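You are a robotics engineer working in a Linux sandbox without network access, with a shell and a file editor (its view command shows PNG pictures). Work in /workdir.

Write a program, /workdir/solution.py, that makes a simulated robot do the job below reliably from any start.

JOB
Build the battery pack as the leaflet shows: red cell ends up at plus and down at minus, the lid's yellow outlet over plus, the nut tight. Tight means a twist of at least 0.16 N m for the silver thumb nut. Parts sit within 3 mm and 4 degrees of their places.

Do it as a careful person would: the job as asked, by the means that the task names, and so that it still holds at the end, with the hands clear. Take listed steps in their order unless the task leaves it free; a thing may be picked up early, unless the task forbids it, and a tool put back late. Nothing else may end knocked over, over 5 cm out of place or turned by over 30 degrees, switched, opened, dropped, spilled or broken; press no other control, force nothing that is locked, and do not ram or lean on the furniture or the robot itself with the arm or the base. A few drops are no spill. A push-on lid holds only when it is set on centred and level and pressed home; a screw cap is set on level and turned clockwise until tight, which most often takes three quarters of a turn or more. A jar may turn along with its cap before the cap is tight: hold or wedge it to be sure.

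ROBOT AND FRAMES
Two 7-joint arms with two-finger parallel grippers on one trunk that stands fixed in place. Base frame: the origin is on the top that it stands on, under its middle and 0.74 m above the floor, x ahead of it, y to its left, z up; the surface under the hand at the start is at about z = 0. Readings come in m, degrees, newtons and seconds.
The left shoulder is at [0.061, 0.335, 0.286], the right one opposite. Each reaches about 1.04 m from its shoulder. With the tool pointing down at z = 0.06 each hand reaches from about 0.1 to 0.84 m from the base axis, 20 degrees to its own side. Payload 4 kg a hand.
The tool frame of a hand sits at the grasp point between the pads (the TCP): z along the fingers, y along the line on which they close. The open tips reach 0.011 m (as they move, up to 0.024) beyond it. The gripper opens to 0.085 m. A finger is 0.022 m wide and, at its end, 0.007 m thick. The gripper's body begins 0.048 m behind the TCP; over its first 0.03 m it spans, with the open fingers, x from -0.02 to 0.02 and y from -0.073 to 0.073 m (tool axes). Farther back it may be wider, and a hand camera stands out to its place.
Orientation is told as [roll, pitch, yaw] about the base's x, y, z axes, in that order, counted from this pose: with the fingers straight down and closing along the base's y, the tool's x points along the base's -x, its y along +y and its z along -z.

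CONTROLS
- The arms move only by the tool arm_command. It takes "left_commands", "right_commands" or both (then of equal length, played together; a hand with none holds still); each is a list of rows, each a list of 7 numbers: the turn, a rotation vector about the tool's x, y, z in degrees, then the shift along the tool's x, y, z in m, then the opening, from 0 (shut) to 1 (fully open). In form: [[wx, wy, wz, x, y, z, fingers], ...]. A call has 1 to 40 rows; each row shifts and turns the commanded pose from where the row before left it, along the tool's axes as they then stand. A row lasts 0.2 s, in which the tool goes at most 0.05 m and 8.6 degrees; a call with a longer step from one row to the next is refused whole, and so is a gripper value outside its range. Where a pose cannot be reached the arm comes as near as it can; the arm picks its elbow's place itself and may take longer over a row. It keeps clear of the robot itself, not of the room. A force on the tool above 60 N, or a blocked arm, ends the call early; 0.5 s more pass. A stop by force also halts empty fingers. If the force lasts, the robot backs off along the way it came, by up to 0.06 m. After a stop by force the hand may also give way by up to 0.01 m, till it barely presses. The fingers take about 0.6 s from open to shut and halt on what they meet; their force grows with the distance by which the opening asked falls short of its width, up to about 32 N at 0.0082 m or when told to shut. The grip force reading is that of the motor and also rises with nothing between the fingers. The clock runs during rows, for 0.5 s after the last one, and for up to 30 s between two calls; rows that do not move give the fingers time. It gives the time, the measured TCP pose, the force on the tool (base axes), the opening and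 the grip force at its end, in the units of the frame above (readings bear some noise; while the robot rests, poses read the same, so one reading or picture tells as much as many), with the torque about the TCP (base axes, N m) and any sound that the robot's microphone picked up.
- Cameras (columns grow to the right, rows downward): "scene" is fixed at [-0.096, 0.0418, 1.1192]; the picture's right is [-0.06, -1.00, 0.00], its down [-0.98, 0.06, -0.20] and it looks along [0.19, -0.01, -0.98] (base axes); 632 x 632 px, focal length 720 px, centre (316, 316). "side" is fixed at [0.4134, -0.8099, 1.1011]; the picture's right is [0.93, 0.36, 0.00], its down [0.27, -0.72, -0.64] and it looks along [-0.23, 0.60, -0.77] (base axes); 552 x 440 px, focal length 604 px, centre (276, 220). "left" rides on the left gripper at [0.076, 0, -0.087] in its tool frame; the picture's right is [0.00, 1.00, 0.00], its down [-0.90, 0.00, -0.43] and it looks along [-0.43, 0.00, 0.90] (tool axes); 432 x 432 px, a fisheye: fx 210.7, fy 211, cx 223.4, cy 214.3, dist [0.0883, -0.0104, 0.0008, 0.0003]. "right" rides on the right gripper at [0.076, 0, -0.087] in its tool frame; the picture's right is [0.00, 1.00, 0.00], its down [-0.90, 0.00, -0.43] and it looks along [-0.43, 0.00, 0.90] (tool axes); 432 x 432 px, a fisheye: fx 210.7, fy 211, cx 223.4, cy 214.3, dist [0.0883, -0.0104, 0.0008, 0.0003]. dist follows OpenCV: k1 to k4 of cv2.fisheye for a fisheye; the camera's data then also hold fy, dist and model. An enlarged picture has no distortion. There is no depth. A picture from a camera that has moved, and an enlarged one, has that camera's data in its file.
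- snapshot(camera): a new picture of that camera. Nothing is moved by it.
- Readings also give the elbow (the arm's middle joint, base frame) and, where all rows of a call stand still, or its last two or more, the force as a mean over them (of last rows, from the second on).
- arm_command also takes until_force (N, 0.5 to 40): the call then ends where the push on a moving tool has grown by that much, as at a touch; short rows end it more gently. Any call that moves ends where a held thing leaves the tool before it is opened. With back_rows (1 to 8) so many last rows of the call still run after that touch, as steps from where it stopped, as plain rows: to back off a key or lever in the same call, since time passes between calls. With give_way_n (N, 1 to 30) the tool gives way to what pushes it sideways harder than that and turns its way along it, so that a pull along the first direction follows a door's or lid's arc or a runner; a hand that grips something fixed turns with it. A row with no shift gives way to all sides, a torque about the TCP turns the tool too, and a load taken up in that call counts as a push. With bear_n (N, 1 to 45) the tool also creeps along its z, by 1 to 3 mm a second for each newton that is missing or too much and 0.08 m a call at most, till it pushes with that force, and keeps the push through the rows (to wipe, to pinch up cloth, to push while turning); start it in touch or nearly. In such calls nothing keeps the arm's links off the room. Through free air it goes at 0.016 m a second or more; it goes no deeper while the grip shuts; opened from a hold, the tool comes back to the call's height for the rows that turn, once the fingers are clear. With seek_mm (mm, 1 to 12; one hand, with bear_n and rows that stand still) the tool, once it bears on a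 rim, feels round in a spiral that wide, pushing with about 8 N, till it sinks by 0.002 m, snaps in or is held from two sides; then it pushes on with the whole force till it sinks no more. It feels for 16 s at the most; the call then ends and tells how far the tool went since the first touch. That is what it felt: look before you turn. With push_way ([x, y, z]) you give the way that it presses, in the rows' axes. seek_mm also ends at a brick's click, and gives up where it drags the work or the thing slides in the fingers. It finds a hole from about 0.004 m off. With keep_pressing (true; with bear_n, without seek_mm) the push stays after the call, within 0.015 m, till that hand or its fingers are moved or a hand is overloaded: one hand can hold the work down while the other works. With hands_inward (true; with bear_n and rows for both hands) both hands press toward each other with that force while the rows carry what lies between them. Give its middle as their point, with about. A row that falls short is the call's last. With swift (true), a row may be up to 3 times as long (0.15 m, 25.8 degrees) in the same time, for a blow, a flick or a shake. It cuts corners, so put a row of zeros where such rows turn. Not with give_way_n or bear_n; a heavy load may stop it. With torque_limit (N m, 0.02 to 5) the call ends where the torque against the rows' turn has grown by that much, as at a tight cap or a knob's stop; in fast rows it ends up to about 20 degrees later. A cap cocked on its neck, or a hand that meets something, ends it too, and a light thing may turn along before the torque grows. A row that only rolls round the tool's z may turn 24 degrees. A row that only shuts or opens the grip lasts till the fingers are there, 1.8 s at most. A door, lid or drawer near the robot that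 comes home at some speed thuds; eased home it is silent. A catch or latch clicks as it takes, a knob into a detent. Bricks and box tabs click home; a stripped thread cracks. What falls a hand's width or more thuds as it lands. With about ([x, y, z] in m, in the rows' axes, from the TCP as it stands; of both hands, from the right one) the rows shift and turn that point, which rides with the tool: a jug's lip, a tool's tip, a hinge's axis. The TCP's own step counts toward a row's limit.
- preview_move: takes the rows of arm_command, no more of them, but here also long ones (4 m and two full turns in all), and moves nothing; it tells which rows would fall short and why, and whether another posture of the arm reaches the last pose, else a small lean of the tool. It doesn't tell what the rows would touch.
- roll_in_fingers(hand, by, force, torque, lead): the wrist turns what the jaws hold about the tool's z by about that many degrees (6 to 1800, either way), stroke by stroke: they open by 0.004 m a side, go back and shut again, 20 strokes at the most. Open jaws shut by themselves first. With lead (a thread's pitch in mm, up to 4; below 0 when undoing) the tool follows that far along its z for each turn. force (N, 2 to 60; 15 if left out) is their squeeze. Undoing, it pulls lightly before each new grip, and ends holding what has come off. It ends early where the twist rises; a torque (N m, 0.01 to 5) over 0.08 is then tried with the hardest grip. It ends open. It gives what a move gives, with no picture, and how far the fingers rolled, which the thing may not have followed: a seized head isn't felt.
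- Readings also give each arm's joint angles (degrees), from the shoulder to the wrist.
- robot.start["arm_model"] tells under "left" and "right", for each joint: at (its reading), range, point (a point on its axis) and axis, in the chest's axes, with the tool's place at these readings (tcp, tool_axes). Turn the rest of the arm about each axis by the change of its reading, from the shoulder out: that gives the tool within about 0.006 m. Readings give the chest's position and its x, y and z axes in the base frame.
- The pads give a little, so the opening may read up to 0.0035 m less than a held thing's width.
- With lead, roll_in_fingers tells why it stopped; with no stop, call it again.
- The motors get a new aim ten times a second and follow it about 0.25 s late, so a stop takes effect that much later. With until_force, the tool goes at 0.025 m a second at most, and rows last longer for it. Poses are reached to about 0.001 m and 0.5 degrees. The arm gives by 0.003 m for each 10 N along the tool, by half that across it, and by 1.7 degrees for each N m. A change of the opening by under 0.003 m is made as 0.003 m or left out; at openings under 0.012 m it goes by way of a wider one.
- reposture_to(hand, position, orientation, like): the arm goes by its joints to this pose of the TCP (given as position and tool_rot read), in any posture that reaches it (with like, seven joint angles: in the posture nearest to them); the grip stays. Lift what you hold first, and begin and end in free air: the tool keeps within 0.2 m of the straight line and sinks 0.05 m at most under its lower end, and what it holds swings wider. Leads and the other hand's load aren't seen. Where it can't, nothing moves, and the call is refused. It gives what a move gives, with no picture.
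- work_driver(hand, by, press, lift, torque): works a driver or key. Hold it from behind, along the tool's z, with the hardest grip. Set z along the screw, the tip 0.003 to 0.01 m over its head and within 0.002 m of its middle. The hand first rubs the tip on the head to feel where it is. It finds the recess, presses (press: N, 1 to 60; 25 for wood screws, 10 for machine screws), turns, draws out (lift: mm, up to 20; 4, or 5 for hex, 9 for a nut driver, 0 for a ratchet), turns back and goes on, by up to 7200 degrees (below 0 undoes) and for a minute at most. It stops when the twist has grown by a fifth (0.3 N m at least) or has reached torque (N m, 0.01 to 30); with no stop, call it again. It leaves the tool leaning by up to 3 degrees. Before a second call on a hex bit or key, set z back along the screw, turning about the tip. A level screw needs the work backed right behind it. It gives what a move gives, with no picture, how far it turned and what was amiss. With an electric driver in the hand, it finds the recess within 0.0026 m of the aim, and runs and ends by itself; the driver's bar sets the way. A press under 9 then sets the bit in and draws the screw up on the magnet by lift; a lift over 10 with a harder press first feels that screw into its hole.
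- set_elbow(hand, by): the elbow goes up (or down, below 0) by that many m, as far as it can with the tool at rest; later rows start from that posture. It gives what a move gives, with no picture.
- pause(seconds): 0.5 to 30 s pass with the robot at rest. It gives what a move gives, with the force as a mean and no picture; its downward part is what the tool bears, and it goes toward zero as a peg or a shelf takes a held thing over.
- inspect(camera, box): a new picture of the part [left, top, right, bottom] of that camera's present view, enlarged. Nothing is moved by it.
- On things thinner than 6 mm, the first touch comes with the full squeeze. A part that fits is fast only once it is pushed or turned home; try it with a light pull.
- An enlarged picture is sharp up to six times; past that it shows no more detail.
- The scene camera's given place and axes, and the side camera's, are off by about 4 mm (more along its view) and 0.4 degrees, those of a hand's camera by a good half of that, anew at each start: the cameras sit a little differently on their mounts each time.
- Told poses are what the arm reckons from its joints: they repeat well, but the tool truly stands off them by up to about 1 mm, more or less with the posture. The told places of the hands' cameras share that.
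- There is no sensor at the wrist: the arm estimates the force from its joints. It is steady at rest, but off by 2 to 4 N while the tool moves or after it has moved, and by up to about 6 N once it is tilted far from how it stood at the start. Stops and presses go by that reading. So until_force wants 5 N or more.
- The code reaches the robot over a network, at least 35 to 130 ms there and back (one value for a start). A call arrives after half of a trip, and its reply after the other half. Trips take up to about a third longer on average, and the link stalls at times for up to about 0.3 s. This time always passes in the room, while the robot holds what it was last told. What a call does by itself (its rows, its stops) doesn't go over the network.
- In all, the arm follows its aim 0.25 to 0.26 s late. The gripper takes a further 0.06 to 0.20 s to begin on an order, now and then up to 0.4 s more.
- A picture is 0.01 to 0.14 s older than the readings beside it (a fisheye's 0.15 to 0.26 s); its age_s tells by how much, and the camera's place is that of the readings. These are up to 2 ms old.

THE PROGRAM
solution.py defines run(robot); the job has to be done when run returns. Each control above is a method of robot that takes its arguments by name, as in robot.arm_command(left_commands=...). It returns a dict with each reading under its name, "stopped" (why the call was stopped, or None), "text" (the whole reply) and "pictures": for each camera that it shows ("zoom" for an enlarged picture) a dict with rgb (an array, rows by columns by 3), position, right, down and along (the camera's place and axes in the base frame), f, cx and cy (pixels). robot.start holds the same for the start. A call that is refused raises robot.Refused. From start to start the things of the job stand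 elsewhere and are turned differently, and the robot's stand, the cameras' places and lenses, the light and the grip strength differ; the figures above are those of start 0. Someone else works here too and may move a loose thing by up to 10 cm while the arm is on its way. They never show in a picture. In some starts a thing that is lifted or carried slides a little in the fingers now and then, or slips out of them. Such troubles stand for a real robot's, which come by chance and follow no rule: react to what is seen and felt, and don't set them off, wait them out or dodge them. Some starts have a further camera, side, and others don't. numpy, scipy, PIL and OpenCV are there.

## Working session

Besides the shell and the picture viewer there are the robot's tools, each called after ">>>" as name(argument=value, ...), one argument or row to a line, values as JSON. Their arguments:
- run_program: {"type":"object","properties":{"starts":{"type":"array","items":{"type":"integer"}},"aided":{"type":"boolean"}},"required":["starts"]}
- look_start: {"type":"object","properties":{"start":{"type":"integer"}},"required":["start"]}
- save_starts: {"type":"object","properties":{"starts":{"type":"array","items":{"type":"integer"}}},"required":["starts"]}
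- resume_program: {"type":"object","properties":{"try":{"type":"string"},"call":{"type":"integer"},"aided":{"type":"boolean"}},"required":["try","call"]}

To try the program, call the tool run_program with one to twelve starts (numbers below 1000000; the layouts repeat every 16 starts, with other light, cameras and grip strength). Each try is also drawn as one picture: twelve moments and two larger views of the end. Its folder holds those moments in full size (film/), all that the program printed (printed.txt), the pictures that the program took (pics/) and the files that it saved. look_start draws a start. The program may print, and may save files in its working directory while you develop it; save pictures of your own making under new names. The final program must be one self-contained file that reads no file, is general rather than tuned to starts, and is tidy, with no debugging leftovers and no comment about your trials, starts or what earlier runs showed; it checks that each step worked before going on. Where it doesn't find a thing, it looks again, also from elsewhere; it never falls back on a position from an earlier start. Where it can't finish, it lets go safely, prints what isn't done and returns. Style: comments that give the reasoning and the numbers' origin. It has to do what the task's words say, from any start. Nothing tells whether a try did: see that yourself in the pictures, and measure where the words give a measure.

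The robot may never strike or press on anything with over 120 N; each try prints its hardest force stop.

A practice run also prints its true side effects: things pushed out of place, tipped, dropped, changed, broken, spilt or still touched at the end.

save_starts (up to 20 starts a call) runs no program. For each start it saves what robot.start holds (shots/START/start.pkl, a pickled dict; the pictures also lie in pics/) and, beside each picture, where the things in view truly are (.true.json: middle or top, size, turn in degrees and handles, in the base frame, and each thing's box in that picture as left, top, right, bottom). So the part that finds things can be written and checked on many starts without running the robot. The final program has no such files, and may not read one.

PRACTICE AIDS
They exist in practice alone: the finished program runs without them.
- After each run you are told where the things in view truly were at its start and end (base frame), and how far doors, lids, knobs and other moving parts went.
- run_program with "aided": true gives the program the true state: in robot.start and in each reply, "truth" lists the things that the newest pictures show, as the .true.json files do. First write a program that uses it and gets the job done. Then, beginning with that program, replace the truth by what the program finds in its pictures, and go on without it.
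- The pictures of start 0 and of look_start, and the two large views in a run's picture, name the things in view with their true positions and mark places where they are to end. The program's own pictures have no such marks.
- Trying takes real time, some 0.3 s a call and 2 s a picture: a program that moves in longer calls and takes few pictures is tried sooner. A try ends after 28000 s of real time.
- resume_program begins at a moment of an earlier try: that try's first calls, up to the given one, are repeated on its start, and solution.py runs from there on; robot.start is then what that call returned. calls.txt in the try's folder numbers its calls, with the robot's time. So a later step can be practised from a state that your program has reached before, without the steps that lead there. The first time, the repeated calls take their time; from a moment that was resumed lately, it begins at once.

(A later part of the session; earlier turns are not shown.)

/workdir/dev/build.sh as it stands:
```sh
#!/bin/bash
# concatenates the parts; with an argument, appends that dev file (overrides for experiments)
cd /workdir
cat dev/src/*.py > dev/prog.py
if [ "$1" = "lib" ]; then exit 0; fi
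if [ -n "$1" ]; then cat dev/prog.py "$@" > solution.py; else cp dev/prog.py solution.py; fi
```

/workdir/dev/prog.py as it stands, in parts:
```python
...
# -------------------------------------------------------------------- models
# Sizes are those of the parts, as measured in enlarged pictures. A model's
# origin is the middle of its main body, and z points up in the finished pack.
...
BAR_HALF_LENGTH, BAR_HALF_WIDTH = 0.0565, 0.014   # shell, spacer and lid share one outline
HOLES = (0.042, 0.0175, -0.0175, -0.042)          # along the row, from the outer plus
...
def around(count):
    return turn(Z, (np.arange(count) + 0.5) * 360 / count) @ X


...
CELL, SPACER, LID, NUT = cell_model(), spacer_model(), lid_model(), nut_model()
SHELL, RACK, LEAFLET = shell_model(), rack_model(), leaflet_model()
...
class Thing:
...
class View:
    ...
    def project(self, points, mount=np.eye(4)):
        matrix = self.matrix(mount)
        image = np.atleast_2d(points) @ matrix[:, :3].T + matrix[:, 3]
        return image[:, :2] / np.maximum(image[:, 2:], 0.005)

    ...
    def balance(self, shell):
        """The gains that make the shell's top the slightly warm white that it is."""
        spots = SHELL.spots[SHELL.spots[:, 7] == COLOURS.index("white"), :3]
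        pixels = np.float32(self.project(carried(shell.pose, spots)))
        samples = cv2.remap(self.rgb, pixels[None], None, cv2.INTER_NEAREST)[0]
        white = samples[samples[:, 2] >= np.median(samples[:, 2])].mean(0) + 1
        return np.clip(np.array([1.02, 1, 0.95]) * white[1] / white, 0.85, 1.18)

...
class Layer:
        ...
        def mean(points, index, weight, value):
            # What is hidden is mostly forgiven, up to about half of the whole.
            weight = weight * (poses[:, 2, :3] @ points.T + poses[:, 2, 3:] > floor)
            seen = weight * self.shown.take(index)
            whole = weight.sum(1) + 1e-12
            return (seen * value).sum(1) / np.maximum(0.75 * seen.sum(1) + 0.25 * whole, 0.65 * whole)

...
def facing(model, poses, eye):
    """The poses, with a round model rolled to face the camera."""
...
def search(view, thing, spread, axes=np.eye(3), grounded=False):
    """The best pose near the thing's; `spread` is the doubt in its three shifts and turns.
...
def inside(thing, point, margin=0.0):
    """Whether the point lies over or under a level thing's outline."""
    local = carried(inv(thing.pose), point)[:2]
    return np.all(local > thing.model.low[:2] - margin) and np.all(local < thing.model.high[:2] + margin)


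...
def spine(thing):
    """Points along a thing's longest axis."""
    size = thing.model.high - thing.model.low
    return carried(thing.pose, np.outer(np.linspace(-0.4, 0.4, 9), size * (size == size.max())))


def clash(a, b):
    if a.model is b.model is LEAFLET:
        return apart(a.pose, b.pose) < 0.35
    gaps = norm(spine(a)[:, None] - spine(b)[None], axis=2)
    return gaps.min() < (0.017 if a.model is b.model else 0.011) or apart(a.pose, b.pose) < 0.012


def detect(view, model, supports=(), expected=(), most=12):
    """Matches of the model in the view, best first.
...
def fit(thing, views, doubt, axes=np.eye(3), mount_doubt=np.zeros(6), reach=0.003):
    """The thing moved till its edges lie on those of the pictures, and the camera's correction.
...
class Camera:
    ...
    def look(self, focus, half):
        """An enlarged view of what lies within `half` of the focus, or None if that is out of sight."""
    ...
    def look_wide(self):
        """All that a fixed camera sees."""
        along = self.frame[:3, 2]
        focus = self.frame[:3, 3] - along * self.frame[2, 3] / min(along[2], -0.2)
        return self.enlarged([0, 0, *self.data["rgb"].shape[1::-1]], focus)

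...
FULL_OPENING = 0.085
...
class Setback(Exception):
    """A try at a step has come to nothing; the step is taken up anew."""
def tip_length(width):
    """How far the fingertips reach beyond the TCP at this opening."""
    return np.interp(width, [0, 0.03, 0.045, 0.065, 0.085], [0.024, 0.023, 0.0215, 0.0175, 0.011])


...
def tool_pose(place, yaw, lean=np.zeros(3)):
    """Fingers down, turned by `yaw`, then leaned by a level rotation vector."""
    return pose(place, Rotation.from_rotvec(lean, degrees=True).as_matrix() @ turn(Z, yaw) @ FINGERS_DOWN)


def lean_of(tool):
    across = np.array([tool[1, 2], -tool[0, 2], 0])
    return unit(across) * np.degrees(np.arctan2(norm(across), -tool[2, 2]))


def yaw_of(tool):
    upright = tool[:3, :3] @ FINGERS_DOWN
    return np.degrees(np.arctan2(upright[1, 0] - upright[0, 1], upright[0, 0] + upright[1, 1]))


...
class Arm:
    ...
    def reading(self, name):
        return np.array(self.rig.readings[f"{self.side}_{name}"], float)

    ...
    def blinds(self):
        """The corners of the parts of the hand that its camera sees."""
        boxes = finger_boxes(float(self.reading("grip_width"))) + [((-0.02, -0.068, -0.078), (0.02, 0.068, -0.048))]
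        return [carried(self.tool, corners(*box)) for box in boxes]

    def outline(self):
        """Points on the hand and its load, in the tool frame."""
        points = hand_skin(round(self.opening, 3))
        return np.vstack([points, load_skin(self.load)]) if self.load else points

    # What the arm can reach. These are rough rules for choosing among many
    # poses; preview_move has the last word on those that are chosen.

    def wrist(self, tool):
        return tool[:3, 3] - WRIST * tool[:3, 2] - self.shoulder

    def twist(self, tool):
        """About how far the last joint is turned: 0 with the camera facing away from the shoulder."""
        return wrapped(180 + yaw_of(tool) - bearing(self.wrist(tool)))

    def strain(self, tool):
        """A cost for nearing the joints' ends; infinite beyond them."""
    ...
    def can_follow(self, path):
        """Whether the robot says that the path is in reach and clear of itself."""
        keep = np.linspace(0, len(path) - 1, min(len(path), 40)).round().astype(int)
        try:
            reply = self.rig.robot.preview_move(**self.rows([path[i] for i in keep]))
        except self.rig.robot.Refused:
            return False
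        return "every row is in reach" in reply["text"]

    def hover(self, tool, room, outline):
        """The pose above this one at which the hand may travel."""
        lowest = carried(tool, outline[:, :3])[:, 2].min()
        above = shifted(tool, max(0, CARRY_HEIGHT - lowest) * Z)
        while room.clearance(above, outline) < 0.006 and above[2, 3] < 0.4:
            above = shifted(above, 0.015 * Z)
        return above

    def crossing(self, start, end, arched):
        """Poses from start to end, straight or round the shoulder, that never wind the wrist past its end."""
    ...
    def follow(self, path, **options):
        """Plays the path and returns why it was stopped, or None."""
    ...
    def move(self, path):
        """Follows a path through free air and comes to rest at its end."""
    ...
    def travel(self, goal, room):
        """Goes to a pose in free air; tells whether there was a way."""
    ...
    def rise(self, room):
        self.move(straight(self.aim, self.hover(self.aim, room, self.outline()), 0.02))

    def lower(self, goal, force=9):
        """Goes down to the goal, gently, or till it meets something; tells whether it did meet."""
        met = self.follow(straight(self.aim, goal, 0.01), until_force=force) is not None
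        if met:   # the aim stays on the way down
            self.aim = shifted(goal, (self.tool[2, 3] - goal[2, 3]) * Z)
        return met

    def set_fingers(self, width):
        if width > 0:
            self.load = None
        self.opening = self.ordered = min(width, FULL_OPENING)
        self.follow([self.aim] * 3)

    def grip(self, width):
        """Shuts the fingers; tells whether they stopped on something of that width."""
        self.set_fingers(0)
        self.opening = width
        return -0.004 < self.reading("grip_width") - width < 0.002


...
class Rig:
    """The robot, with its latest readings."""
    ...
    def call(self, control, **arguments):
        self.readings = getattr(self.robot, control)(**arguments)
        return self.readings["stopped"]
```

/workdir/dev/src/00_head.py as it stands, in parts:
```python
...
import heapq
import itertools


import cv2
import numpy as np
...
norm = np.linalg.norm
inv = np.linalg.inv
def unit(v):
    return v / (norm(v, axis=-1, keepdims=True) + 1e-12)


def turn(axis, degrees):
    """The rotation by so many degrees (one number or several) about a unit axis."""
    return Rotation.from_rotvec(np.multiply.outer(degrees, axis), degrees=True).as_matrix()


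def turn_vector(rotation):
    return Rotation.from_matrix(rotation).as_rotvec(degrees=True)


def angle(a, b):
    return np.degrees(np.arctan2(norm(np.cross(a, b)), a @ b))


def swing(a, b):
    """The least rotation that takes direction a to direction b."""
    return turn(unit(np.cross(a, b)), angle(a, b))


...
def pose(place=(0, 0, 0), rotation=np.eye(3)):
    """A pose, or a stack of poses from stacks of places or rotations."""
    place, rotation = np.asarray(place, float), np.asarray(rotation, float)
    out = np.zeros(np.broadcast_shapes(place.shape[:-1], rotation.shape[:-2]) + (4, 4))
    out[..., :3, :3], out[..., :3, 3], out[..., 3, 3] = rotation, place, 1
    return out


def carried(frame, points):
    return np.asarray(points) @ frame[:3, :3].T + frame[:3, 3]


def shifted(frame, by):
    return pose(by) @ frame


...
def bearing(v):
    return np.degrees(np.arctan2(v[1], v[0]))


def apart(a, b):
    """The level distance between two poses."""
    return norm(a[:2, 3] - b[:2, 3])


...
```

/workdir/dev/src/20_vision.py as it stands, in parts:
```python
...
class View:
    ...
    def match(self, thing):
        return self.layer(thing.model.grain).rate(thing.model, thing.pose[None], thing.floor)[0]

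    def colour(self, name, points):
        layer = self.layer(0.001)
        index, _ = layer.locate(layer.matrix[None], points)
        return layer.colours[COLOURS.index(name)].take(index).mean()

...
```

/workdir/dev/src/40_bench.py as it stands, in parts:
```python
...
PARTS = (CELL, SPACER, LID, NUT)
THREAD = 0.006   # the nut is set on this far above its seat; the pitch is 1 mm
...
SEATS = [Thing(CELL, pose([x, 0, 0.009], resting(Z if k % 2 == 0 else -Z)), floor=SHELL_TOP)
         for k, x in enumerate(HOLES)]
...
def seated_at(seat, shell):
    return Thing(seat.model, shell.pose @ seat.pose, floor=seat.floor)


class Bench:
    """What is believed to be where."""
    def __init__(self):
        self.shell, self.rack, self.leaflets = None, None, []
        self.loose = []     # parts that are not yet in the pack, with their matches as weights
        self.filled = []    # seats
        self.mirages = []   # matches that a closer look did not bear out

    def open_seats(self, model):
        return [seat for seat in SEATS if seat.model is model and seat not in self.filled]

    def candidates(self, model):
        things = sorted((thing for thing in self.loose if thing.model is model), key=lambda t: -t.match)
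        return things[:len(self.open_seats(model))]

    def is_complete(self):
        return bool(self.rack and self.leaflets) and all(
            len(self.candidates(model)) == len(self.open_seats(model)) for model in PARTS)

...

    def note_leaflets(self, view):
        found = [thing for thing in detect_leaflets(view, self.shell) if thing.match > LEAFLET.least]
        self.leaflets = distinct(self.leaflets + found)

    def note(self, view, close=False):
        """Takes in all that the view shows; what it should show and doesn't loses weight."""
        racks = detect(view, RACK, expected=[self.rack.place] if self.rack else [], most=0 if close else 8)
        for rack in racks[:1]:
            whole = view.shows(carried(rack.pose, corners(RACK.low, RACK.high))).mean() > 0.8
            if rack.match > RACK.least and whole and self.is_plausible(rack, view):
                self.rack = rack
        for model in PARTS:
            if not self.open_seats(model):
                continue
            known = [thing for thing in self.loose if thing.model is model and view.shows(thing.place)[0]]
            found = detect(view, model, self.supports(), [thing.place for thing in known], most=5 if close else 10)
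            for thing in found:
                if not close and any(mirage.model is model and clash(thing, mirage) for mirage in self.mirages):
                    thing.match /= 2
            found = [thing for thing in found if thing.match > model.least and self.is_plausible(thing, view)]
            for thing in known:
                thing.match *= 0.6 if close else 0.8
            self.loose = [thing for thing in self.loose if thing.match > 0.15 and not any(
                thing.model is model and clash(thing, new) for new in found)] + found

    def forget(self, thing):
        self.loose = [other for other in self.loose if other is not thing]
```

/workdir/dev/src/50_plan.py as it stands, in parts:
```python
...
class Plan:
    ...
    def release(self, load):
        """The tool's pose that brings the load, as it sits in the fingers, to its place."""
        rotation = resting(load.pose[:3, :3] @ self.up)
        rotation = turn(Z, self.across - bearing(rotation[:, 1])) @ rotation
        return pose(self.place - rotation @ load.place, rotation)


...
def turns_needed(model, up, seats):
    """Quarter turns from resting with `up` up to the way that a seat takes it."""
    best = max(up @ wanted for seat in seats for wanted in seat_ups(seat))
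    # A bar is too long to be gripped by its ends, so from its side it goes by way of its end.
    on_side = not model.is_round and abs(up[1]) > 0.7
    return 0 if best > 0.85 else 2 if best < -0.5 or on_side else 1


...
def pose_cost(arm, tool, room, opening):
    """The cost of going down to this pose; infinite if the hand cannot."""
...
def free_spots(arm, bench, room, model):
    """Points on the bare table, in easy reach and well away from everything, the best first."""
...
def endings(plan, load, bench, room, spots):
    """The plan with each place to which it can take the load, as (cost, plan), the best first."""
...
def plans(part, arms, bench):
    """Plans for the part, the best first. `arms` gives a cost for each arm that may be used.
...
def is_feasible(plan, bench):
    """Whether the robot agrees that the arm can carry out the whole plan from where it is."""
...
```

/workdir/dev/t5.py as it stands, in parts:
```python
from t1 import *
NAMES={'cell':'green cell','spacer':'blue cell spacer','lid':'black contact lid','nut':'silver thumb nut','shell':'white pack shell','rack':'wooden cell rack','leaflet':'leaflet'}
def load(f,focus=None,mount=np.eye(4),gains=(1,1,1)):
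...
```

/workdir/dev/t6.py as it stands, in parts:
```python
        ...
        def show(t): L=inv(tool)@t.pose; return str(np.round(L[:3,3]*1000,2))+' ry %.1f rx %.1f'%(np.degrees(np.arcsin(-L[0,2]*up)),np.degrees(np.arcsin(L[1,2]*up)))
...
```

```bash
cd /workdir; cat runs/008_start5/printed.txt | head -60; head -20 runs/007_start5/calls.txt; cat dev/sheet.py; cat dev/pk.py
```

```text
['time: 284.9', 'right_position: [0.2985, -0.0802, 0.1151]', 'right_tool_rot: [0.4, -0.4, 0.7]', 'right_wrist_force: [-2.0, -0.1, 0.1]', 'right_mean force: [-1.94, -0.16, 0.16]', 'right_wrist_torque: [0.11, -0.31, -0.16]', 'right_grip_width: 0.0376', 'right_grasp_force: 0.0', 'right_joint angles: [94.6, 37.0, 70.9, 123.4, -46.2, 52.5, -175.4]', 'right_elbow: [0.0491, -0.072, 0.618]', 'fingers rolled: 900.0', 'strokes: 6']
[([0.299, -0.08, 0.095], -74.0, [0.087, 0.103])] [([0.299, -0.08, 0.083], -90.0, [0.072, 0.094])]
['time: 336.2', 'right_position: [0.2995, -0.0803, 0.1139]', 'right_tool_rot: [-0.7, 0.5, 179.4]', 'right_wrist_force: [-2.2, 0.2, -0.7]', 'right_mean force: [-2.19, 0.23, -0.79]', 'right_wrist_torque: [-0.09, -0.14, -0.25]', 'right_grip_width: 0.0376', 'right_grasp_force: 0.0', 'right_joint angles: [58.5, 21.9, 16.2, 122.6, -10.4, 36.0, -35.6]', 'right_elbow: [0.1479, -0.198, 0.6762]', 'fingers rolled: 399.0', 'strokes: 5', 'stopped: the twist at the wrist rose to the torque asked for']
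[([0.299, -0.08, 0.094], -132.0, [0.086, 0.102])] [([0.299, -0.081, 0.083], -90.0, [0.072, 0.094])]
{'stopped': 'the twist at the wrist rose to the torque asked for', 'time': 336.2, 'fingers rolled': 399.0, 'strokes': 5, 'pictures': {}}
1 2.0 s arm_command
2 2.1 s snapshot
3 5.0 s arm_command
4 8.6 s arm_command
5 8.8 s inspect
6 12.4 s arm_command
7 12.6 s inspect
8 16.2 s arm_command
9 16.4 s inspect
10 16.5 s snapshot
11 17.6 s arm_command
12 20.4 s arm_command
13 22.3 s arm_command
14 22.4 s inspect
15 24.1 s arm_command
16 25.8 s arm_command
17 27.4 s arm_command
18 29.5 s arm_command
19 31.5 s arm_command
20 31.7 s inspect
import sys, cv2, numpy as np
def sheet(files, out, cols=4, size=None, labels=None):
    ims=[]
    for i,f in enumerate(files):
        im=cv2.imread(f) if isinstance(f,str) else f
        if size: im=cv2.resize(im,size,interpolation=cv2.INTER_AREA if size[0]<im.shape[1] else cv2.INTER_CUBIC)
        im=im.copy()
        if labels: cv2.putText(im,str(labels[i]),(5,18),cv2.FONT_HERSHEY_SIMPLEX,0.6,(0,255,255),2)
        ims.append(im)
    h=max(i.shape[0] for i in ims); w=max(i.shape[1] for i in ims)
    rows=(len(ims)+cols-1)//cols
    S=np.zeros((rows*h,cols*w,3),np.uint8)
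    for k,im in enumerate(ims):
        r,c=divmod(k,cols); S[r*h:r*h+im.shape[0],c*w:c*w+im.shape[1]]=im
    cv2.imwrite(out,S)
import sys,pickle; sys.path.insert(0,'/workdir/dev')
from sheet import *
d=sys.argv[1]; names=sys.argv[2:]
sheet([pickle.load(open(d+'/'+n+'.pkl','rb'))[0]['rgb'][:,:,::-1] for n in names],'/workdir/view/a.png',4,None,names)
```

```bash
cd /workdir; python3 dev/pk.py runs/007_start5 shell00 shell01 shell02 cellin0 cellin1 spacerin lidin nutin; cat dev/xlib.py
```

```text
import numpy as np, cv2, os, json
from scipy.spatial.transform import Rotation as Rot
R0=np.diag([-1.,1,-1])
def Rz(a): return Rot.from_euler('z',a,degrees=True).as_matrix()
def proj(pic,P):
    P=np.atleast_2d(P)-np.array(pic['position'])
    x,y,z=P@np.array(pic['right']),P@np.array(pic['down']),P@np.array(pic['along'])
    if pic.get('model')=='fisheye':
        r=np.hypot(x,y)+1e-12; t=np.arctan2(r,z); k=pic['dist']
        td=t*(1+k[0]*t**2+k[1]*t**4+k[2]*t**6+k[3]*t**8)
        return np.c_[pic['cx']+pic['f']*td*x/r, pic['cy']+pic['fy']*td*y/r]
    return np.c_[pic['cx']+pic['f']*x/z, pic['cy']+pic['f']*y/z]
class X:
    def __init__(s,robot,h='right'):
        s.r=robot; s.h=h; s.last=robot.start; s.g=1.0; s.yaw=0.
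    def pose(s):
        return np.array(s.last[s.h+'_position']), Rot.from_euler('xyz',s.last[s.h+'_tool_rot'],degrees=True).as_matrix()@R0
    def rows(s,p1,yaw,step=0.04,R1=None):
        p,R=s.pose(); p1=np.array(p1,float)
        dy=yaw-s.yaw
        R1=Rz(yaw)@R0 if R1 is None else R1
        res=Rot.from_matrix((Rz(dy)@R).T@R1).as_rotvec()
        n=int(max(1,np.ceil(np.linalg.norm(p1-p)/step),np.ceil((abs(dy)+np.degrees(np.linalg.norm(res)))/8.3)))
        out=[];pp,RR=p,R
        for i in range(1,n+1):
            t=i/n; q=p+(p1-p)*t; Q=Rz(dy*t)@R@Rot.from_rotvec(res*t).as_matrix()
            out.append([*np.degrees(Rot.from_matrix(RR.T@Q).as_rotvec()),*(RR.T@(q-pp)),s.g]); pp,RR=q,Q
        return [[float(v) for v in r] for r in out]
    def cmd(s,rows,**kw):
        for i in range(0,len(rows),40):
            s.last=s.r.arm_command(**{s.h+'_commands':rows[i:i+40]},**kw)
        return s.last
    def go(s,p1,yaw=None,step=0.04,R1=None,**kw):
        yaw=s.yaw if yaw is None else yaw
        s.cmd(s.rows(p1,yaw,step,R1),**kw); s.yaw=yaw
        s.rep('go %s %s err %s'%(np.round(p1,4),yaw,np.round((s.pose()[0]-p1)*1000,1)))
    def rep(s,t=''):
        l=s.last;h=s.h
        print(t,'t',l['time'],l[h+'_position'],l[h+'_tool_rot'],'F',l[h+'_wrist_force'],'T',l[h+'_wrist_torque'],'w',l[h+'_grip_width'],l[h+'_grasp_force'],'q',l[h+'_joint angles'],l['stopped'] or '')
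    def grip(s,g,n=1):
        s.g=g; s.cmd([[0,0,0,0,0,0,g]]*n); s.rep('grip')
    def snap(s,cam=None):
        cam=cam or s.h
        r=s.r.snapshot(camera=cam); s.truth=r.get('truth'); return r['pictures'][cam]
    def zoom(s,pic,P,half,cam=None):
        P=np.array(P,float); c=proj(pic,P)[0]
        d=np.linalg.norm(P-pic['position']); h=half/d*pic['f']
        H,W=pic['rgb'].shape[:2]
        box=[int(max(0,c[0]-h)),int(max(0,c[1]-h)),int(min(W,c[0]+h)),int(min(H,c[1]+h))]
        r=s.r.inspect(camera=cam or s.h,box=box); s.truth=r.get('truth'); return r['pictures']['zoom']
class Y(X):
    cp=None
    def pose(s):
        if s.cp is None: s.cp=X.pose(s)
        return s.cp
    def go(s,p1,yaw=None,step=0.04,extra=0,R1=None,**kw):
        yaw=s.yaw if yaw is None else yaw
        s.cmd(s.rows(p1,yaw,step,R1)+[[0,0,0,0,0,0,s.g]]*extra,**kw); s.yaw=yaw; s.cp=(np.array(p1,float),Rz(yaw)@R0 if R1 is None else R1)
        if s.last['stopped']: s.cp=None; s.rep('STOP')
    def err(s,t):
        p,R=X.pose(s)
        print(t,s.last['time'],np.round((p-s.cp[0])*1000,1),np.round(np.degrees(Rot.from_matrix(R@s.cp[1].T).as_rotvec()),1),s.last[s.h+'_wrist_force'])
    def pause(s,t=0.5):
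        s.last=s.r.pause(seconds=t)
    def zoomp(s,P,half,name=None):
        p,R=X.pose(s)
        pic=dict(s.r.start['pictures'][s.h]); pic['position']=p+R@[0.076,0,-0.087]; pic['right']=R@[0,1,0]; pic['down']=R@[-.902,0,-.4312]; pic['along']=R@[-.4312,0,.902]
        z=s.zoom(pic,P,half)
        if name:
            import pickle; pickle.dump((z,{k:v for k,v in s.last.items() if k not in('pictures','text')},s.truth),open(name+'.pkl','wb'))
        return z
```

View /workdir/view/a.png

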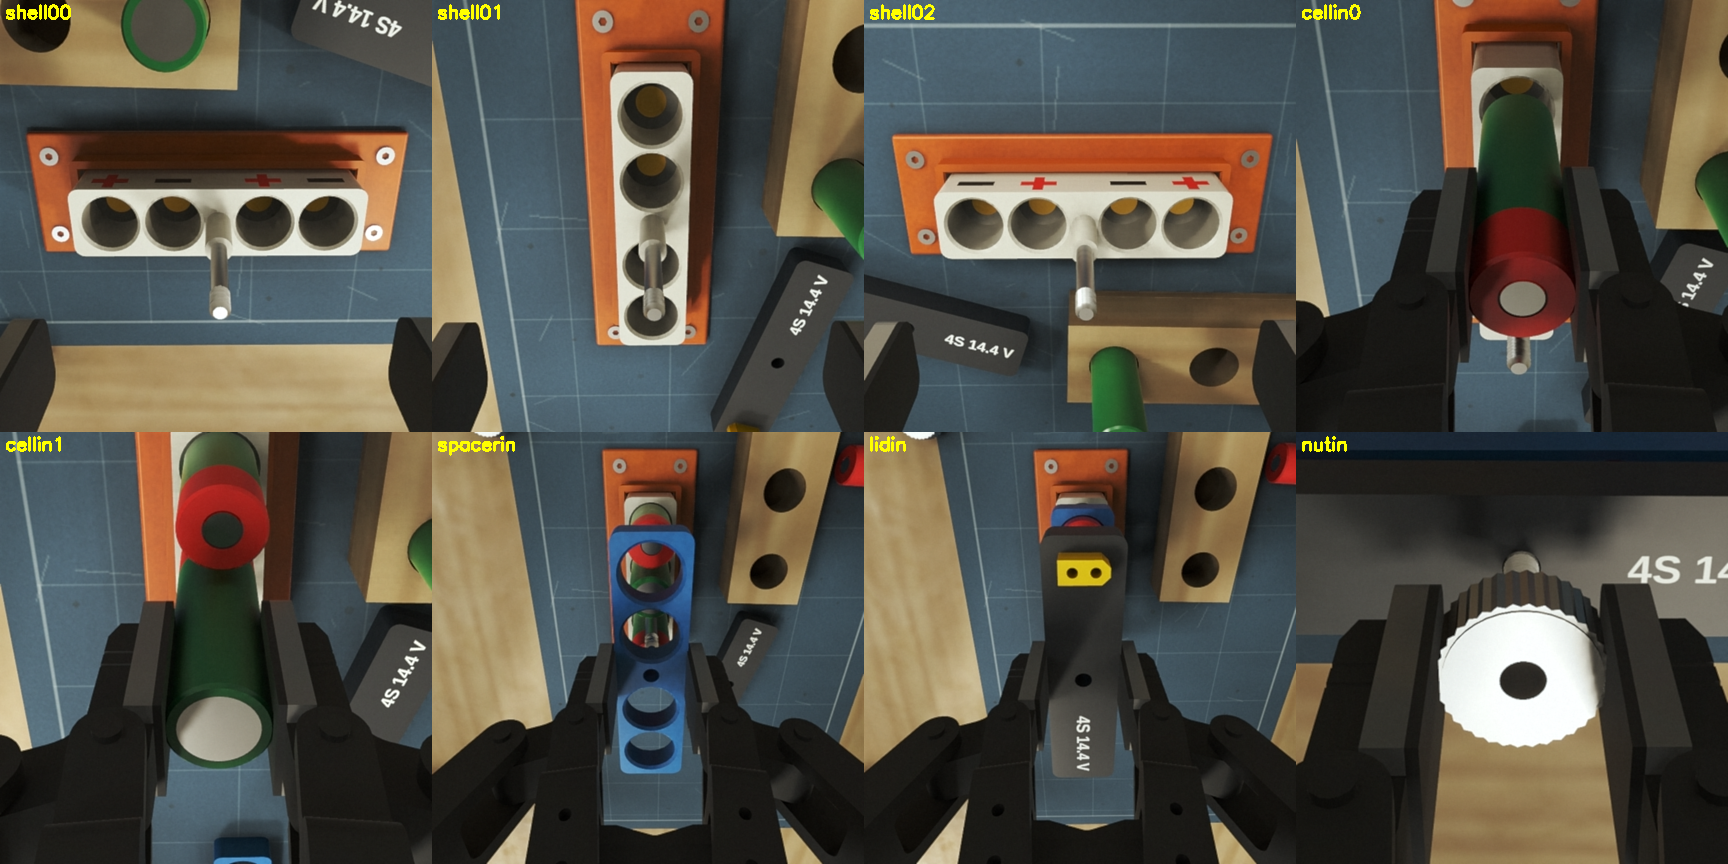

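```bash
cd /workdir; python3 - <<'E'
import re
p='dev/src/00_head.py'; s=open(p).read(); s=s.replace("import itertools\n\n\nimport cv2","import itertools\n\nimport cv2"); open(p,'w').write(s)
p='dev/src/40_bench.py'; s=open(p).read()
s=s.replace('''        """Takes in all that the view shows; what it should show and doesn't loses weight."""
''','''        """Takes in and returns the parts that the view shows; what it should show and doesn't loses weight."""
        seen = []
''')
s=s.replace('''                thing.model is model and clash(thing, new) for new in found)] + found
''','''                thing.model is model and clash(thing, new) for new in found)] + found
            seen += found
        return seen
''')
open(p,'w').write(s)
E
cat > dev/src/60_job.py <<'E'
# ----------------------------------------------------------------------- job

TIGHT = 0.16        # N m
MOST_STEPS = 40     # a smooth run takes 10
HALF_TURN = pose(rotation=turn(Z, 180))


def extent(model):
    """Half the side of a picture that shows all of the model."""
    return 0.012 + (model.high - model.low).max() / 2


def refined(view, part):
    """The resting part's pose to a fraction of a millimetre."""
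    if part.match < 0.6 and part.floor < 0:   # it may be propped on something
        propped = search(view, part, (0.004, 0.004, 0, 12, 12, 12), grounded=True)
        if propped.match > part.match + 0.12:
            return fit(propped, [view], (0.002, 0.002, 0.002, 3, 3, 3), reach=0.002)[0]
    play = 0.7 * (part.floor > 0)   # a cell can lean a little in its hole
    return fit(part, [view], (0.003, 0.003, 0.0002, play, play, 5), reach=0.002)[0]


def as_held(view, load, tool):
    """The load as it now sits in the fingers; it can slide along the pads and pivot between them."""
    axes, model = tool[:3, :3], load.model
    before = Thing(model, tool @ load.pose)
    rough = search(view, before, (0.004, 0, 0.004, 0, 6, 0), axes)
    if rough.match < 0.5 * model.least:
        rough = search(view, before, (0.012, 0, 0.012, 0, 25, 0), axes)
    if rough.match < 0.5 * model.least:
        return None
    held, _ = fit(rough, [view], (0.002, 0.0003, 0.002, 0.4, 3, 0.4), axes, reach=0.002)
    # One picture tells depth and tilt less well than they were known on the
    # table, so these are kept unless they have plainly changed.
    if norm(held.place - before.place) < 0.002 and angle(held.pose[:3, 2], before.pose[:3, 2]) < (5 if model is NUT else 2.5):
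        held, _ = fit(before, [view], (0.001, 0.0003, 0.0002, 0.3, 0.3, 0.3), axes, reach=0.002)
    return Thing(model, inv(tool) @ held.pose, rough.match)


def height_over_seat(view, seat, shell):
    """How far the part stands above its seat, or None if none is there the right way round."""
    expected = seated_at(seat, shell)
    rough = search(view, expected, (0.0003, 0.0003, 0.003, 0, 0, 0))
    found, _ = fit(rough, [view], (0.0003, 0.0003, 0.002, 1, 1, 1), reach=0.002)
    if view.match(found) < 0.7 * seat.model.least or apart(found.pose, expected.pose) > 0.002:
        return None
    return found.place[2] - expected.place[2]


def plus_lead(view, shell):
    """By how much the red plus signs agree better with this pose of the shell than with it turned round."""
    side = carried(inv(shell), view.eye)[1]
    if abs(side) < 0.04:   # the signs are on the long faces
        return 0
    marks = np.array([(x + dx, np.sign(side) * BAR_HALF_WIDTH, z)
                      for x in HOLES[::2] for dx in (-0.002, 0, 0.002) for z in (-0.008, -0.010, -0.012)])
    return view.colour("red", carried(shell, marks)) - view.colour("red", carried(shell, marks * [-1, 1, 1]))


class Job:
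    def __init__(self, robot):
        self.rig, self.bench = Rig(robot), Bench()
        self.arm = None        # the one at work
        self.is_tight = False

    # Getting about.

    def park(self, arm):
        """Takes the hand up and away from the shell, out of the way of the cameras and the other arm."""
        away = -45 * np.sign((self.bench.shell.place[1] if self.bench.shell else 0) - arm.shoulder[1])
        goal = tool_pose(arm.shoulder + turn(Z, away) @ [0.33, 0, 0.07], away + 180)
        if apart(arm.aim, goal) > 0.01:
            arm.travel(goal, self.bench.room())

    def park_both(self):
        for arm in self.rig.arms * 2:   # one may have to wait for the other
            self.park(arm)

    def use(self, arm):
        for other in self.rig.arms:
            if other is not arm:
                self.park(other)
        self.arm = arm

    def go_over(self, goal):
        room = self.bench.room()
        if not self.arm.travel(self.arm.hover(goal, room, self.arm.outline()), room):
            raise Setback(f"the {self.arm.side} arm found no way to its goal")

    # Looking.

    def look_down(self, point, distance, half, yaw):
        """A view by the empty hand from above the point, as near the given yaw as is easy."""
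        arm, room = self.arm, self.bench.room()
        if arm.opening < FULL_OPENING:
            arm.rise(room)
            arm.set_fingers(FULL_OPENING)
        sideways = unit(np.cross(Z, point - arm.shoulder))
        choices = []
        for spin, lean in itertools.product(range(-180, 180, 30), (0, 15, -15, 30, -30)):
            tool = arm.hover(tool_pose(point, yaw + spin, lean * sideways) @ pose(-distance * Z), room, arm.outline())
            choices.append((arm.strain(tool) + abs(spin) / 30 + abs(lean) / 5 + 30 * tool[2, 3], tool))
        for cost, tool in sorted(choices, key=lambda pair: pair[0])[:8]:
            if cost < np.inf and arm.travel(tool, room):
                return arm.camera.look(point, half)
        return None

    def views(self):
        """Views of the work area, ever more thorough: by the fixed cameras, then by hand from two sides."""
        shell, latest = self.bench.shell, (self.arm or self.rig.arms[0]).aim[:3, 3]
        if not shell:
            yield from (camera.look_wide() for camera in self.rig.cameras)
        self.park_both()
        middle = shell.place * [1, 1, 0] if shell else 0.28 * X
        for camera in self.rig.cameras:
            for dy in (-0.19, 0.19) if shell else (-0.55, -0.19, 0.19, 0.55):
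                yield camera.look(middle + [0.03, dy, 0], 0.27)
        span = 0.3 if shell else 0.7
        spots = [middle + [dx, dy, 0] for dx in (-0.11, 0.11) for dy in np.arange(-span, span + 0.1, 0.2)]
        for spin, spot in itertools.product((0, 100), sorted(spots, key=lambda p: norm(p - latest))):
            self.use(min(self.rig.arms, key=lambda arm: abs(norm((spot - arm.shoulder)[:2]) - 0.4)))
            yield self.look_down(spot, 0.3, 0.18, bearing(spot - self.arm.shoulder) + 180 + spin)

    def survey(self, is_enough):
        for view in filter(None, self.views()):
            self.bench.note(view)
            if is_enough():
                return

    def find_shell(self):
        for view in filter(None, self.views()):
            found = detect(view, SHELL)
            if found and found[0].match > SHELL.least:
                self.bench.shell = shell = found[0]
                break
        else:
            raise Setback("the shell is nowhere to be seen")
        self.park_both()
        for camera in self.rig.cameras:
            view = camera.look(shell.place, 0.12)
            for found in detect(view, SHELL)[:1] if view else []:
                if found.match > SHELL.least:
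                    camera.gains = view.balance(found)
            if not self.bench.leaflets:
                self.bench.note_leaflets(camera.look_wide())
        self.survey(self.bench.is_complete)

    def calibrate(self, arm):
        """Measures the shell from all sides, and with it the camera's mount, and reads the signs.

        Opposite views cancel the mount's sideways error; two heights tell its
        tilt from its shift.
        """
        self.use(arm)
        shell, views, guides = self.bench.shell, [], []
        row = bearing(shell.pose[:3, 0])
        for quarter in sorted(range(4), key=lambda k: arm.twist(tool_pose(shell.place, row + 90 * k))):
            view = self.look_down(shell.place, 0.09 if quarter % 2 else 0.17, 0.08, row + 90 * quarter)
            for found in detect(view, SHELL, expected=[shell.place], most=2)[:1] if view else []:
                if found.match > SHELL.least:
                    views.append(view)
                    guides.append(found.pose if found.pose[:3, 0] @ shell.pose[:3, 0] > 0 else found.pose @ HALF_TURN)
        lead = sum(plus_lead(view, guide) for view, guide in zip(views, guides))
        if len(views) < 3 or abs(lead) < 0.15:
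            raise Setback(f"the {arm.side} camera did not show the shell and its signs clearly")
        shell, mount = fit(Thing(SHELL, guides[0]), views, (0.01, 0.01, 0, 0, 0, 3),
                           mount_doubt=(0.002, 0.002, 0.002, 0.3, 0.3, 0.3), guides=guides)
        arm.camera.mount, arm.camera.gains = mount, views[0].balance(Thing(SHELL, guides[0]))
        arm.shell = self.bench.shell = Thing(SHELL, shell.pose if lead > 0 else shell.pose @ HALF_TURN)

    def look_closely(self, part, yaw):
        """The part as the hand sees it from close by; it is followed if it has been moved."""
        bench, model = self.bench, part.model
        for distance, half, spin in ((0.1, 0.085, 0), (0.2, 0.16, 0), (0.1, 0.085, 90), (0.1, 0.085, -90)):
            view = self.look_down(part.place, distance, half, yaw + spin)
            seen = [thing for thing in bench.note(view, close=True) if thing.model is model] if view else []
            if seen:
                nearest = min(seen, key=lambda thing: apart(thing.pose, part.pose) - 0.1 * thing.match)
                if half < 0.1 and apart(nearest.pose, part.pose) < 0.03:
                    nearest.pose = refined(view, nearest).pose
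                    return nearest
                part = nearest
        bench.forget(part)
        bench.mirages.append(part)
        raise Setback(f"no {model.name} is where one seemed to be")

    def review(self, seats):
        """Looks at the pack, notes which of these seats are filled, and returns how high their parts stand."""
        arm, heights = self.arm, {}
        middle = carried(arm.shell.pose, np.mean([seat.place for seat in seats], axis=0))
        view = self.look_down(middle, 0.05, 0.075, yaw_of(arm.aim))
        if view is None:
            raise Setback("the pack could not be looked at")
        for seat in seats:
            height = height_over_seat(view, seat, arm.shell)
            if height is not None and -0.003 < height < 0.003 + THREAD * (seat.model is NUT):
                heights[seat] = height
        self.bench.filled = [seat for seat in self.bench.filled if seat not in seats] + list(heights)
        return heights

    # Handling.

    def prices(self):
        return {arm: 0 if arm is self.arm else 2 for arm in self.rig.arms if arm.shell}

    def choose(self, model):
        """A plan for the next part of this kind, made from a close look by the arm that carries it out."""
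        bench = self.bench
        if not bench.candidates(model):
            self.survey(lambda: bench.candidates(model))
        # A part in the shell blocks a seat, and one that stands free is the most easily upset.
        parts = sorted(bench.candidates(model), key=lambda part: (
            not inside(bench.shell, part.place), turns_needed(model, part.up, bench.open_seats(model)), part.floor))
        for part in parts:
            prices = self.prices()
            rough = next(plans(part, prices, bench), None)
            for arm in sorted(prices, key=lambda a: norm(a.shoulder - part.place) - bool(rough and rough.arm is a)):
                self.use(arm)
                part = self.look_closely(part, yaw_of(rough.tool if rough else arm.aim))
                for plan in itertools.islice(plans(part, {arm: 0}, bench), 30):
                    if is_feasible(plan, bench):
                        return plan
        raise Setback(f"no {model.name} can be taken" if parts else f"a {model.name} is nowhere to be seen")

    def pick(self, plan):
        arm, part, name = plan.arm, plan.part, plan.part.model.name
        arm.set_fingers(plan.opening)
        self.go_over(plan.tool)
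        # A last look from just above tells whether it still lies there.
        if arm.lower(shifted(plan.tool, 0.03 * Z)):
            raise Setback(f"the hand met something over the {name}")
        arm.move([arm.aim])
        view = arm.camera.look(part.place, extent(part.model))
        if view:
            seen = search(view, part, (0.002, 0.002, 0, 0, 0, 2))
            if seen.match < 0.6 * part.model.least or apart(seen.pose, part.pose) > 0.004:
                raise Setback(f"the {name} is no longer where it was")
        if arm.lower(plan.tool) and arm.tool[2, 3] > plan.tool[2, 3] + 0.003:
            raise Setback(f"the hand met something at the {name}")
        if not arm.grip(plan.width):
            raise Setback(f"the fingers did not close on the {name}")
        arm.load = Thing(part.model, inv(arm.tool) @ part.pose)
        self.bench.forget(part)
        arm.rise(self.bench.room())

    def measure_load(self, goal):
        """Measures the load on the way to the goal, where bare table lies behind it in the picture."""
        arm, room = self.arm, self.bench.room()
        above = arm.hover(goal, room, arm.outline())
        eye, points = carried(above, arm.camera.frame[:3, 3]), spine(Thing(arm.load.model, above @ arm.load.pose))
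        behind = eye + (points - eye) * np.minimum((eye[2] - 0.02) / np.maximum(eye[2] - points[:, 2:], 0.01), 3)
        offsets = sorted((radius * way for radius in (0.05, 0.08) for way in around(8)), key=lambda offset: (
            arm.strain(shifted(above, offset)) + 30 * norm(offset) - 200 * min(room.distance(behind + offset).min(), 0.03)))
        for offset in offsets[:4]:
            if arm.travel(arm.hover(shifted(above, offset), room, arm.outline()), room):
                view = arm.camera.look(carried(arm.tool, arm.load.place), extent(arm.load.model))
                load = view and as_held(view, arm.load, arm.tool)
                if load:
                    arm.load = load
                    return True
        return False

    def adapted(self, plan, may_seat):
        """The plan, or another ending for the load as it now sits in the fingers."""
        arm, bench = plan.arm, self.bench
        room, load = bench.room(), arm.load
        if may_seat and pose_cost(arm, plan.release(load), room, plan.opening) < np.inf:
            return plan
        spots = free_spots(arm, bench, room, load.model)
        options = [plan] * may_seat + [dataclasses.replace(plan, up=up, moves_left=1) for up in (plan.up, plan.part.up)]
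        for option in options:
            for _, ending in endings(option, load, bench, room, spots):
                return ending
        raise Setback(f"there is no place to put the {load.model.name}")

    def set_in(self, plan):
        """Lowers the load to its place; tells whether it went all the way down."""
        arm, goal = plan.arm, plan.release(plan.arm.load)
        self.go_over(goal)
        arm.lower(shifted(goal, -0.008 * Z))
        if plan.seat and arm.tool[2, 3] > goal[2, 3] + 0.003:   # on a rim: feel for the hole
            arm.follow([arm.aim] * 2, bear_n=12, seek_mm=3, push_way=[float(v) for v in -arm.aim[2, :3]])
            arm.aim = arm.tool
        return arm.tool[2, 3] < goal[2, 3] + 0.003

    def move_part(self, model):
        """Takes one part to its seat, or to a free spot from which it can be taken better."""
        plan = self.choose(model)
        self.pick(plan)
        arm, bench = plan.arm, self.bench
        for attempt in range(5):
            measured = self.measure_load(plan.release(arm.load))
            plan = self.adapted(plan, may_seat=measured and attempt < 3)
            if self.set_in(plan):
                break
            arm.rise(bench.room())
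        else:
            raise Setback(f"the {model.name} would not go down")
        if plan.seat and model is NUT:   # start the thread before letting go
            self.roll(150)
        part = Thing(model, arm.tool @ arm.load.pose)
        arm.set_fingers(plan.opening)
        if not plan.seat:
            bench.loose.append(part)
        elif not self.review([plan.seat]):
            raise Setback(f"the {model.name} is not in its seat")

    # The nut.

    def roll(self, degrees, stride=8, **options):
        """Turns the hand clockwise about the post, following the thread; tells whether that was stopped."""
        arm = self.arm
        post = pose(arm.shell.place)
        angles = np.linspace(0, degrees, 2 + int(abs(degrees) / stride))[1:]
        path = [post @ pose(-0.001 * a / 360 * Z, turn(Z, -a)) @ inv(post) @ arm.aim for a in angles]
        return arm.follow(path, **options) is not None

    def torque(self):
        """The torque about the vertical at rest; one reading is good to 0.02 N m."""
        readings = []
        for _ in range(4):
            self.rig.call("pause", seconds=0.5)
            readings.append(self.arm.reading("wrist_torque")[2])
        return np.mean(readings)

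    def tighten(self):
        """Runs the nut down stroke by stroke till it takes the twist that counts as tight."""
        arm, seat = self.arm, SEATS[-1]
        height = self.review([seat]).get(seat)
        if height is None:
            raise Setback("the nut is not on the post")
        width, place = 2 * NUT.high[0], carried(arm.shell.pose, seat.place)
        yaw = bearing(place - arm.shoulder) + 180 + 120

        def grip_pose():   # the tips reach 6 mm below the disc's middle
            return tool_pose(place + (max(height, 0) + tip_length(width) - 0.006) * Z, yaw)

        arm.set_fingers(width + 2 * SIDE_GAP)
        self.go_over(grip_pose())
        if arm.lower(grip_pose()):
            raise Setback("the hand met something at the nut")
        for _ in range(16):
            if not arm.grip(width):
                raise Setback("the fingers did not close on the nut")
            start = yaw_of(arm.tool)
            stopped = self.roll(240, torque_limit=0.2)
            height -= 0.001 * ((start - yaw_of(arm.tool) + 30) % 360 - 30) / 360
            held = self.torque() if stopped else 0
            arm.set_fingers(width + 2 * SIDE_GAP)
            # The reading has an offset that goes with the posture; the open hand shows it.
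            if stopped and held - self.torque() > TIGHT + 0.03:
                break
            arm.move(arm.crossing(arm.aim, grip_pose(), False))
        else:
            raise Setback("the nut did not get tight")
        if self.review([seat]).get(seat, 1) > 0.0025:
            raise Setback("the nut stopped short of the lid")
        self.is_tight = True

    # The whole.

    def let_go(self):
        """Opens the hand, after lowering what it holds onto whatever is below, and lifts it clear."""
        arm = self.arm
        if arm is None:
            return
        if arm.load:
            lowest = carried(arm.aim, arm.outline()[:, :3])[:, 2].min()
            arm.lower(shifted(arm.aim, -(lowest + 0.003) * Z))
        if arm.ordered == 0:
            arm.set_fingers(max(arm.opening, arm.reading("grip_width")) + 2 * SIDE_GAP)
        arm.rise(self.bench.room())

    def due(self):
        """The kind of part that goes in next, in the leaflet's order."""
        return next((model for model in PARTS if self.bench.open_seats(model)), None)

    def take_stock(self):
        """After a setback a part may have fallen anywhere, also into its seat."""
        self.let_go()
        if self.arm and self.arm.shell:
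            self.review(self.bench.open_seats(self.due()) if self.due() else SEATS[-1:])
            self.survey(self.bench.is_complete)

    def step(self):
        if self.bench.shell is None:
            return self.find_shell()
        # Both arms have to measure the shell while its holes still show.
        for arm in sorted(self.rig.arms, key=lambda a: -norm(a.shoulder - self.bench.shell.place)):
            if not arm.shell and not self.bench.filled and norm(arm.shoulder - self.bench.shell.place) < 0.68:
                return self.calibrate(arm)
        return self.move_part(self.due()) if self.due() else self.tighten()

    def undone(self):
        missing = [f"{len(self.bench.open_seats(model))} x {model.name} not in place"
                   for model in PARTS if self.bench.open_seats(model)]
        return missing + ["the nut not tightened"] * (not self.is_tight)


def run(robot):
    job, unsettled = Job(robot), False
    for _ in range(MOST_STEPS):
        try:
            if unsettled:
                job.take_stock()
            job.step()
            unsettled = False
        except (Setback, robot.Refused) as setback:
            print(f"Setback: {setback}")
            unsettled = True
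        if job.is_tight:
            break
    for action in (job.let_go, job.park_both):
        try:
            action()
        except (Setback, robot.Refused) as setback:
            print(f"Setback: {setback}")
    print("Not done: " + "; ".join(job.undone()) if job.undone() else "The pack is built and the nut is tight.")
E
cat > dev/debug.py <<'E'


# ======================= dev overlay =======================
import time as _time, pickle as _pickle, os as _os
_S = dict(n=0, rig=None, truth=None, t0=_time.time())
np.set_printoptions(suppress=True, linewidth=200)
_NAMES={'cell':'green cell','spacer':'blue cell spacer','lid':'black contact lid','nut':'silver thumb nut','shell':'white pack shell','rack':'wooden cell rack','leaflet':'leaflet'}
def _log(*a):
    print('[%5.1f c%d r%3.0f]' % (_S['rig'].readings['time'], _S.get('calls',0), _time.time()-_S['t0']), *a, flush=True)
def _mm(v): return np.round(np.asarray(v)*1000,1)
def _T(t): return 'None' if t is None else '%s m%.2f %s up%s b%.1f' % (t.model.name, t.match, _mm(t.place), np.round(t.up,2), bearing(t.pose[:3,0]))
def _true(t):
    c=[q for q in _S['truth'] or [] if q['name']==_NAMES[t.model.name]]
    if not c: return ''
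    q=min(c,key=lambda q:norm(q['centre']-t.place)); return '| true %s tilt %s yaw %s'%(q['centre'],q['tilt'],q['yaw'])
def _draw(view, things, tag):
    im=np.clip(view.rgb,0,255).astype(np.uint8)[:,:,::-1].copy(); im[view.shown==0]=im[view.shown==0]//2+np.uint8([0,0,50])
    for t in things:
        if t is None: continue
        at=facing(t.model,t.pose,view.eye); e=t.model.edges; P=carried(at,e[:,:3]); tw=view.eye-P
        vis=(np.maximum(*[(e[:,i:i+3]@at[:3,:3].T*tw).sum(1) for i in(6,9)])>0)&(P[:,2]>t.floor)
        for u,v in np.clip(view.project(P[vis]),-99,9999): cv2.circle(im,(int(round(u)),int(round(v))),1,(0,255,255),-1)
        u,v=view.project(t.place)[0]; cv2.putText(im,'%s %.2f'%(t.model.name[:2],t.match),(int(np.clip(u,0,im.shape[1]-70))+8,int(np.clip(v,15,im.shape[0]))),cv2.FONT_HERSHEY_SIMPLEX,.5,(255,0,255),2)
    cv2.putText(im,'%d %s'%(view.n,tag),(5,im.shape[0]-8),cv2.FONT_HERSHEY_SIMPLEX,.6,(255,255,0),2)
    cv2.imwrite('v%03d_%s.jpg'%(view.n,tag),im)
def _wrap(owner, name, after=None, before=None):
    f = globals()[name] if owner is None else getattr(owner, name)
    def g(*a, **k):
        if before: before(*a, **k)
        r = f(*a, **k)
        if after: after(r, *a, **k)
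        return r
    if owner is None: globals()[name] = g
    else: setattr(owner, name, g)
class _Spy:
    def __init__(s, robot): s.__dict__['r'] = robot
    def __getattr__(s, name):
        f = getattr(s.r, name)
        if name in ('start', 'Refused'): return f
        def g(**k):
            _S['calls'] = _S.get('calls', 0) + 1
            r = f(**k)
            if name == 'inspect': _S['truth'] = r.get('truth'); _S['pic'] = r['pictures']['zoom']
            if name == 'preview_move' and 'every row is in reach' not in r['text']: _log('  preview:', r['text'][:170].replace('\n',' '))
            if r.get('stopped') or 'seek_mm' in k:
                h = 'left' if 'left_commands' in k else 'right'
                _log('  stop:', str(r.get('stopped'))[:70], r[h+'_position'], 'F', r[h+'_wrist_force'], 'T', r[h+'_wrist_torque'], 'w', r[h+'_grip_width'])
            for l in r.get('text','').split('\n'):
                if name != 'preview_move' and name != 'inspect' and l and not l.startswith(('left_','right_','chest','time','stopped')): _log('  text:', l[:200])
            return r
        return g
def _keep(view, cam, box, focus):
    _S['n'] += 1; view.n = _S['n']; _S['view'] = view
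    pic = dict(_S['pic']); ok, png = cv2.imencode('.png', np.asarray(pic['rgb'])); pic['rgb'] = png
    _pickle.dump(dict(pic=pic, focus=focus, mount=cam.mount, gains=cam.gains, blinds=cam.blinds(), truth=_S['truth'], camera=cam.name,
                      tool=cam.arm.tool if cam.arm else None, load=(cam.arm.load.model.name, cam.arm.load.pose) if cam.arm and cam.arm.load else None,
                      shell=cam.arm.shell.pose if cam.arm and cam.arm.shell else None), open('v%03d.pkl' % view.n, 'wb'))
_wrap(Camera, 'enlarged', _keep)
_wrap(Rig, '__init__', lambda r, s, robot: _S.update(rig=s))
def _noted(r, s, view, close=False):
    _draw(view, r + [s.rack], 'close' if close else 'survey')
    _log(' note v%d' % view.n, ' '.join('%s%.2f(%d,%d,%d)' % (t.model.name[0], t.match, *(t.place*1000)) for t in r), 'complete' if s.is_complete() else '')
_wrap(Bench, 'note', _noted)
_wrap(Bench, 'note_leaflets', lambda r, s, view: (_draw(view, s.leaflets+[s.shell], 'leaf'), _log(' leaflets', [_T(t) for t in s.leaflets])))
_wrap(None, 'refined', lambda r, view, part: _log(' refined v%d' % view.n, _T(r), _true(r)))
def _held(r, view, load, tool):
    if r is None: _log(' held v%d None' % view.n); _draw(view, [Thing(load.model, tool@load.pose)], 'heldnone'); return
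    t = Thing(r.model, tool@r.pose, r.match); _draw(view, [t], 'held')
    _log(' held v%d %s m%.2f d%s turn%s' % (view.n, r.model.name, r.match, _mm(r.place-load.place), np.round(turn_vector(swing(load.pose[:3,2], r.pose[:3,2])),1)), _mm(t.place), _true(t))
_wrap(None, 'as_held', _held)
def _seat(r, view, seat, shell):
    t = seated_at(seat, shell); t.pose = shifted(t.pose, (r or 0)*Z); t.match = view.match(t); _draw(view, [t], 'seat')
    _log(' seat v%d %s h=%s m%.2f' % (view.n, seat.model.name, None if r is None else round(r*1000,1), t.match), _true(t))
_wrap(None, 'height_over_seat', _seat)
_wrap(None, 'plus_lead', lambda r, view, shell: (_draw(view, [Thing(SHELL, shell, view.match(Thing(SHELL, shell)))], 'calib'), _S.setdefault('lead', []).append(round(float(r),2))))
_wrap(Job, 'calibrate', lambda r, s, arm: _log('calibrated', arm.side, _T(arm.shell), 'mount', _mm(arm.camera.mount[:3,3]), np.round(turn_vector(arm.camera.mount[:3,:3]),2), 'gains', np.round(arm.camera.gains,2), 'lead', _S.pop('lead'), _true(arm.shell)))
def _P(p):
    rel = p.release(p.load)
    return '%s %s left=%d pick yaw %.0f lean %.0f tw %.0f z %.1f -> %s yaw %.0f lean %.0f tw %.0f' % (p.arm.side, p.part.model.name, p.moves_left, yaw_of(p.tool), norm(lean_of(p.tool)), p.arm.twist(p.tool), p.tool[2,3]*1000, _mm(p.place), yaw_of(rel), norm(lean_of(rel)), p.arm.twist(rel))
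_wrap(Job, 'choose', lambda r, s, model: _log('PLAN', _P(r)))
_wrap(Job, 'adapted', lambda r, s, plan, may_seat: r is not plan and _log('ADAPTED', _P(r)))
_wrap(Job, 'pick', lambda r, s, plan: _log(' picked w', plan.arm.reading('grip_width'), 'N', plan.arm.reading('grasp_force'), 'q', plan.arm.reading('joint angles')))
_wrap(Job, 'set_in', lambda r, s, plan: _log(' set_in', r, 'off', _mm(plan.arm.tool[:3,3]-plan.release(plan.arm.load)[:3,3])))
_wrap(Job, 'torque', lambda r, s: _log(' torque %.3f' % r, 'yaw %.1f' % yaw_of(s.arm.tool)))
_wrap(Setback, '__init__', lambda r, s, why: _log('SETBACK', why))
_plain_run = run
def run(robot):
    _plain_run(_Spy(robot))
    _log('END')
E
sed -i 's/^MOST_STEPS = 40 /MOST_STEPS = 40 /' dev/src/60_job.py
cat > dev/short.py <<'E'
MOST_STEPS = 14
E
dev/build.sh dev/debug.py dev/short.py; python3 -c "import solution"; python3 -m pyflakes dev/prog.py 2>&1 | head
```

```text
python3.13: No module named pyflakes
```

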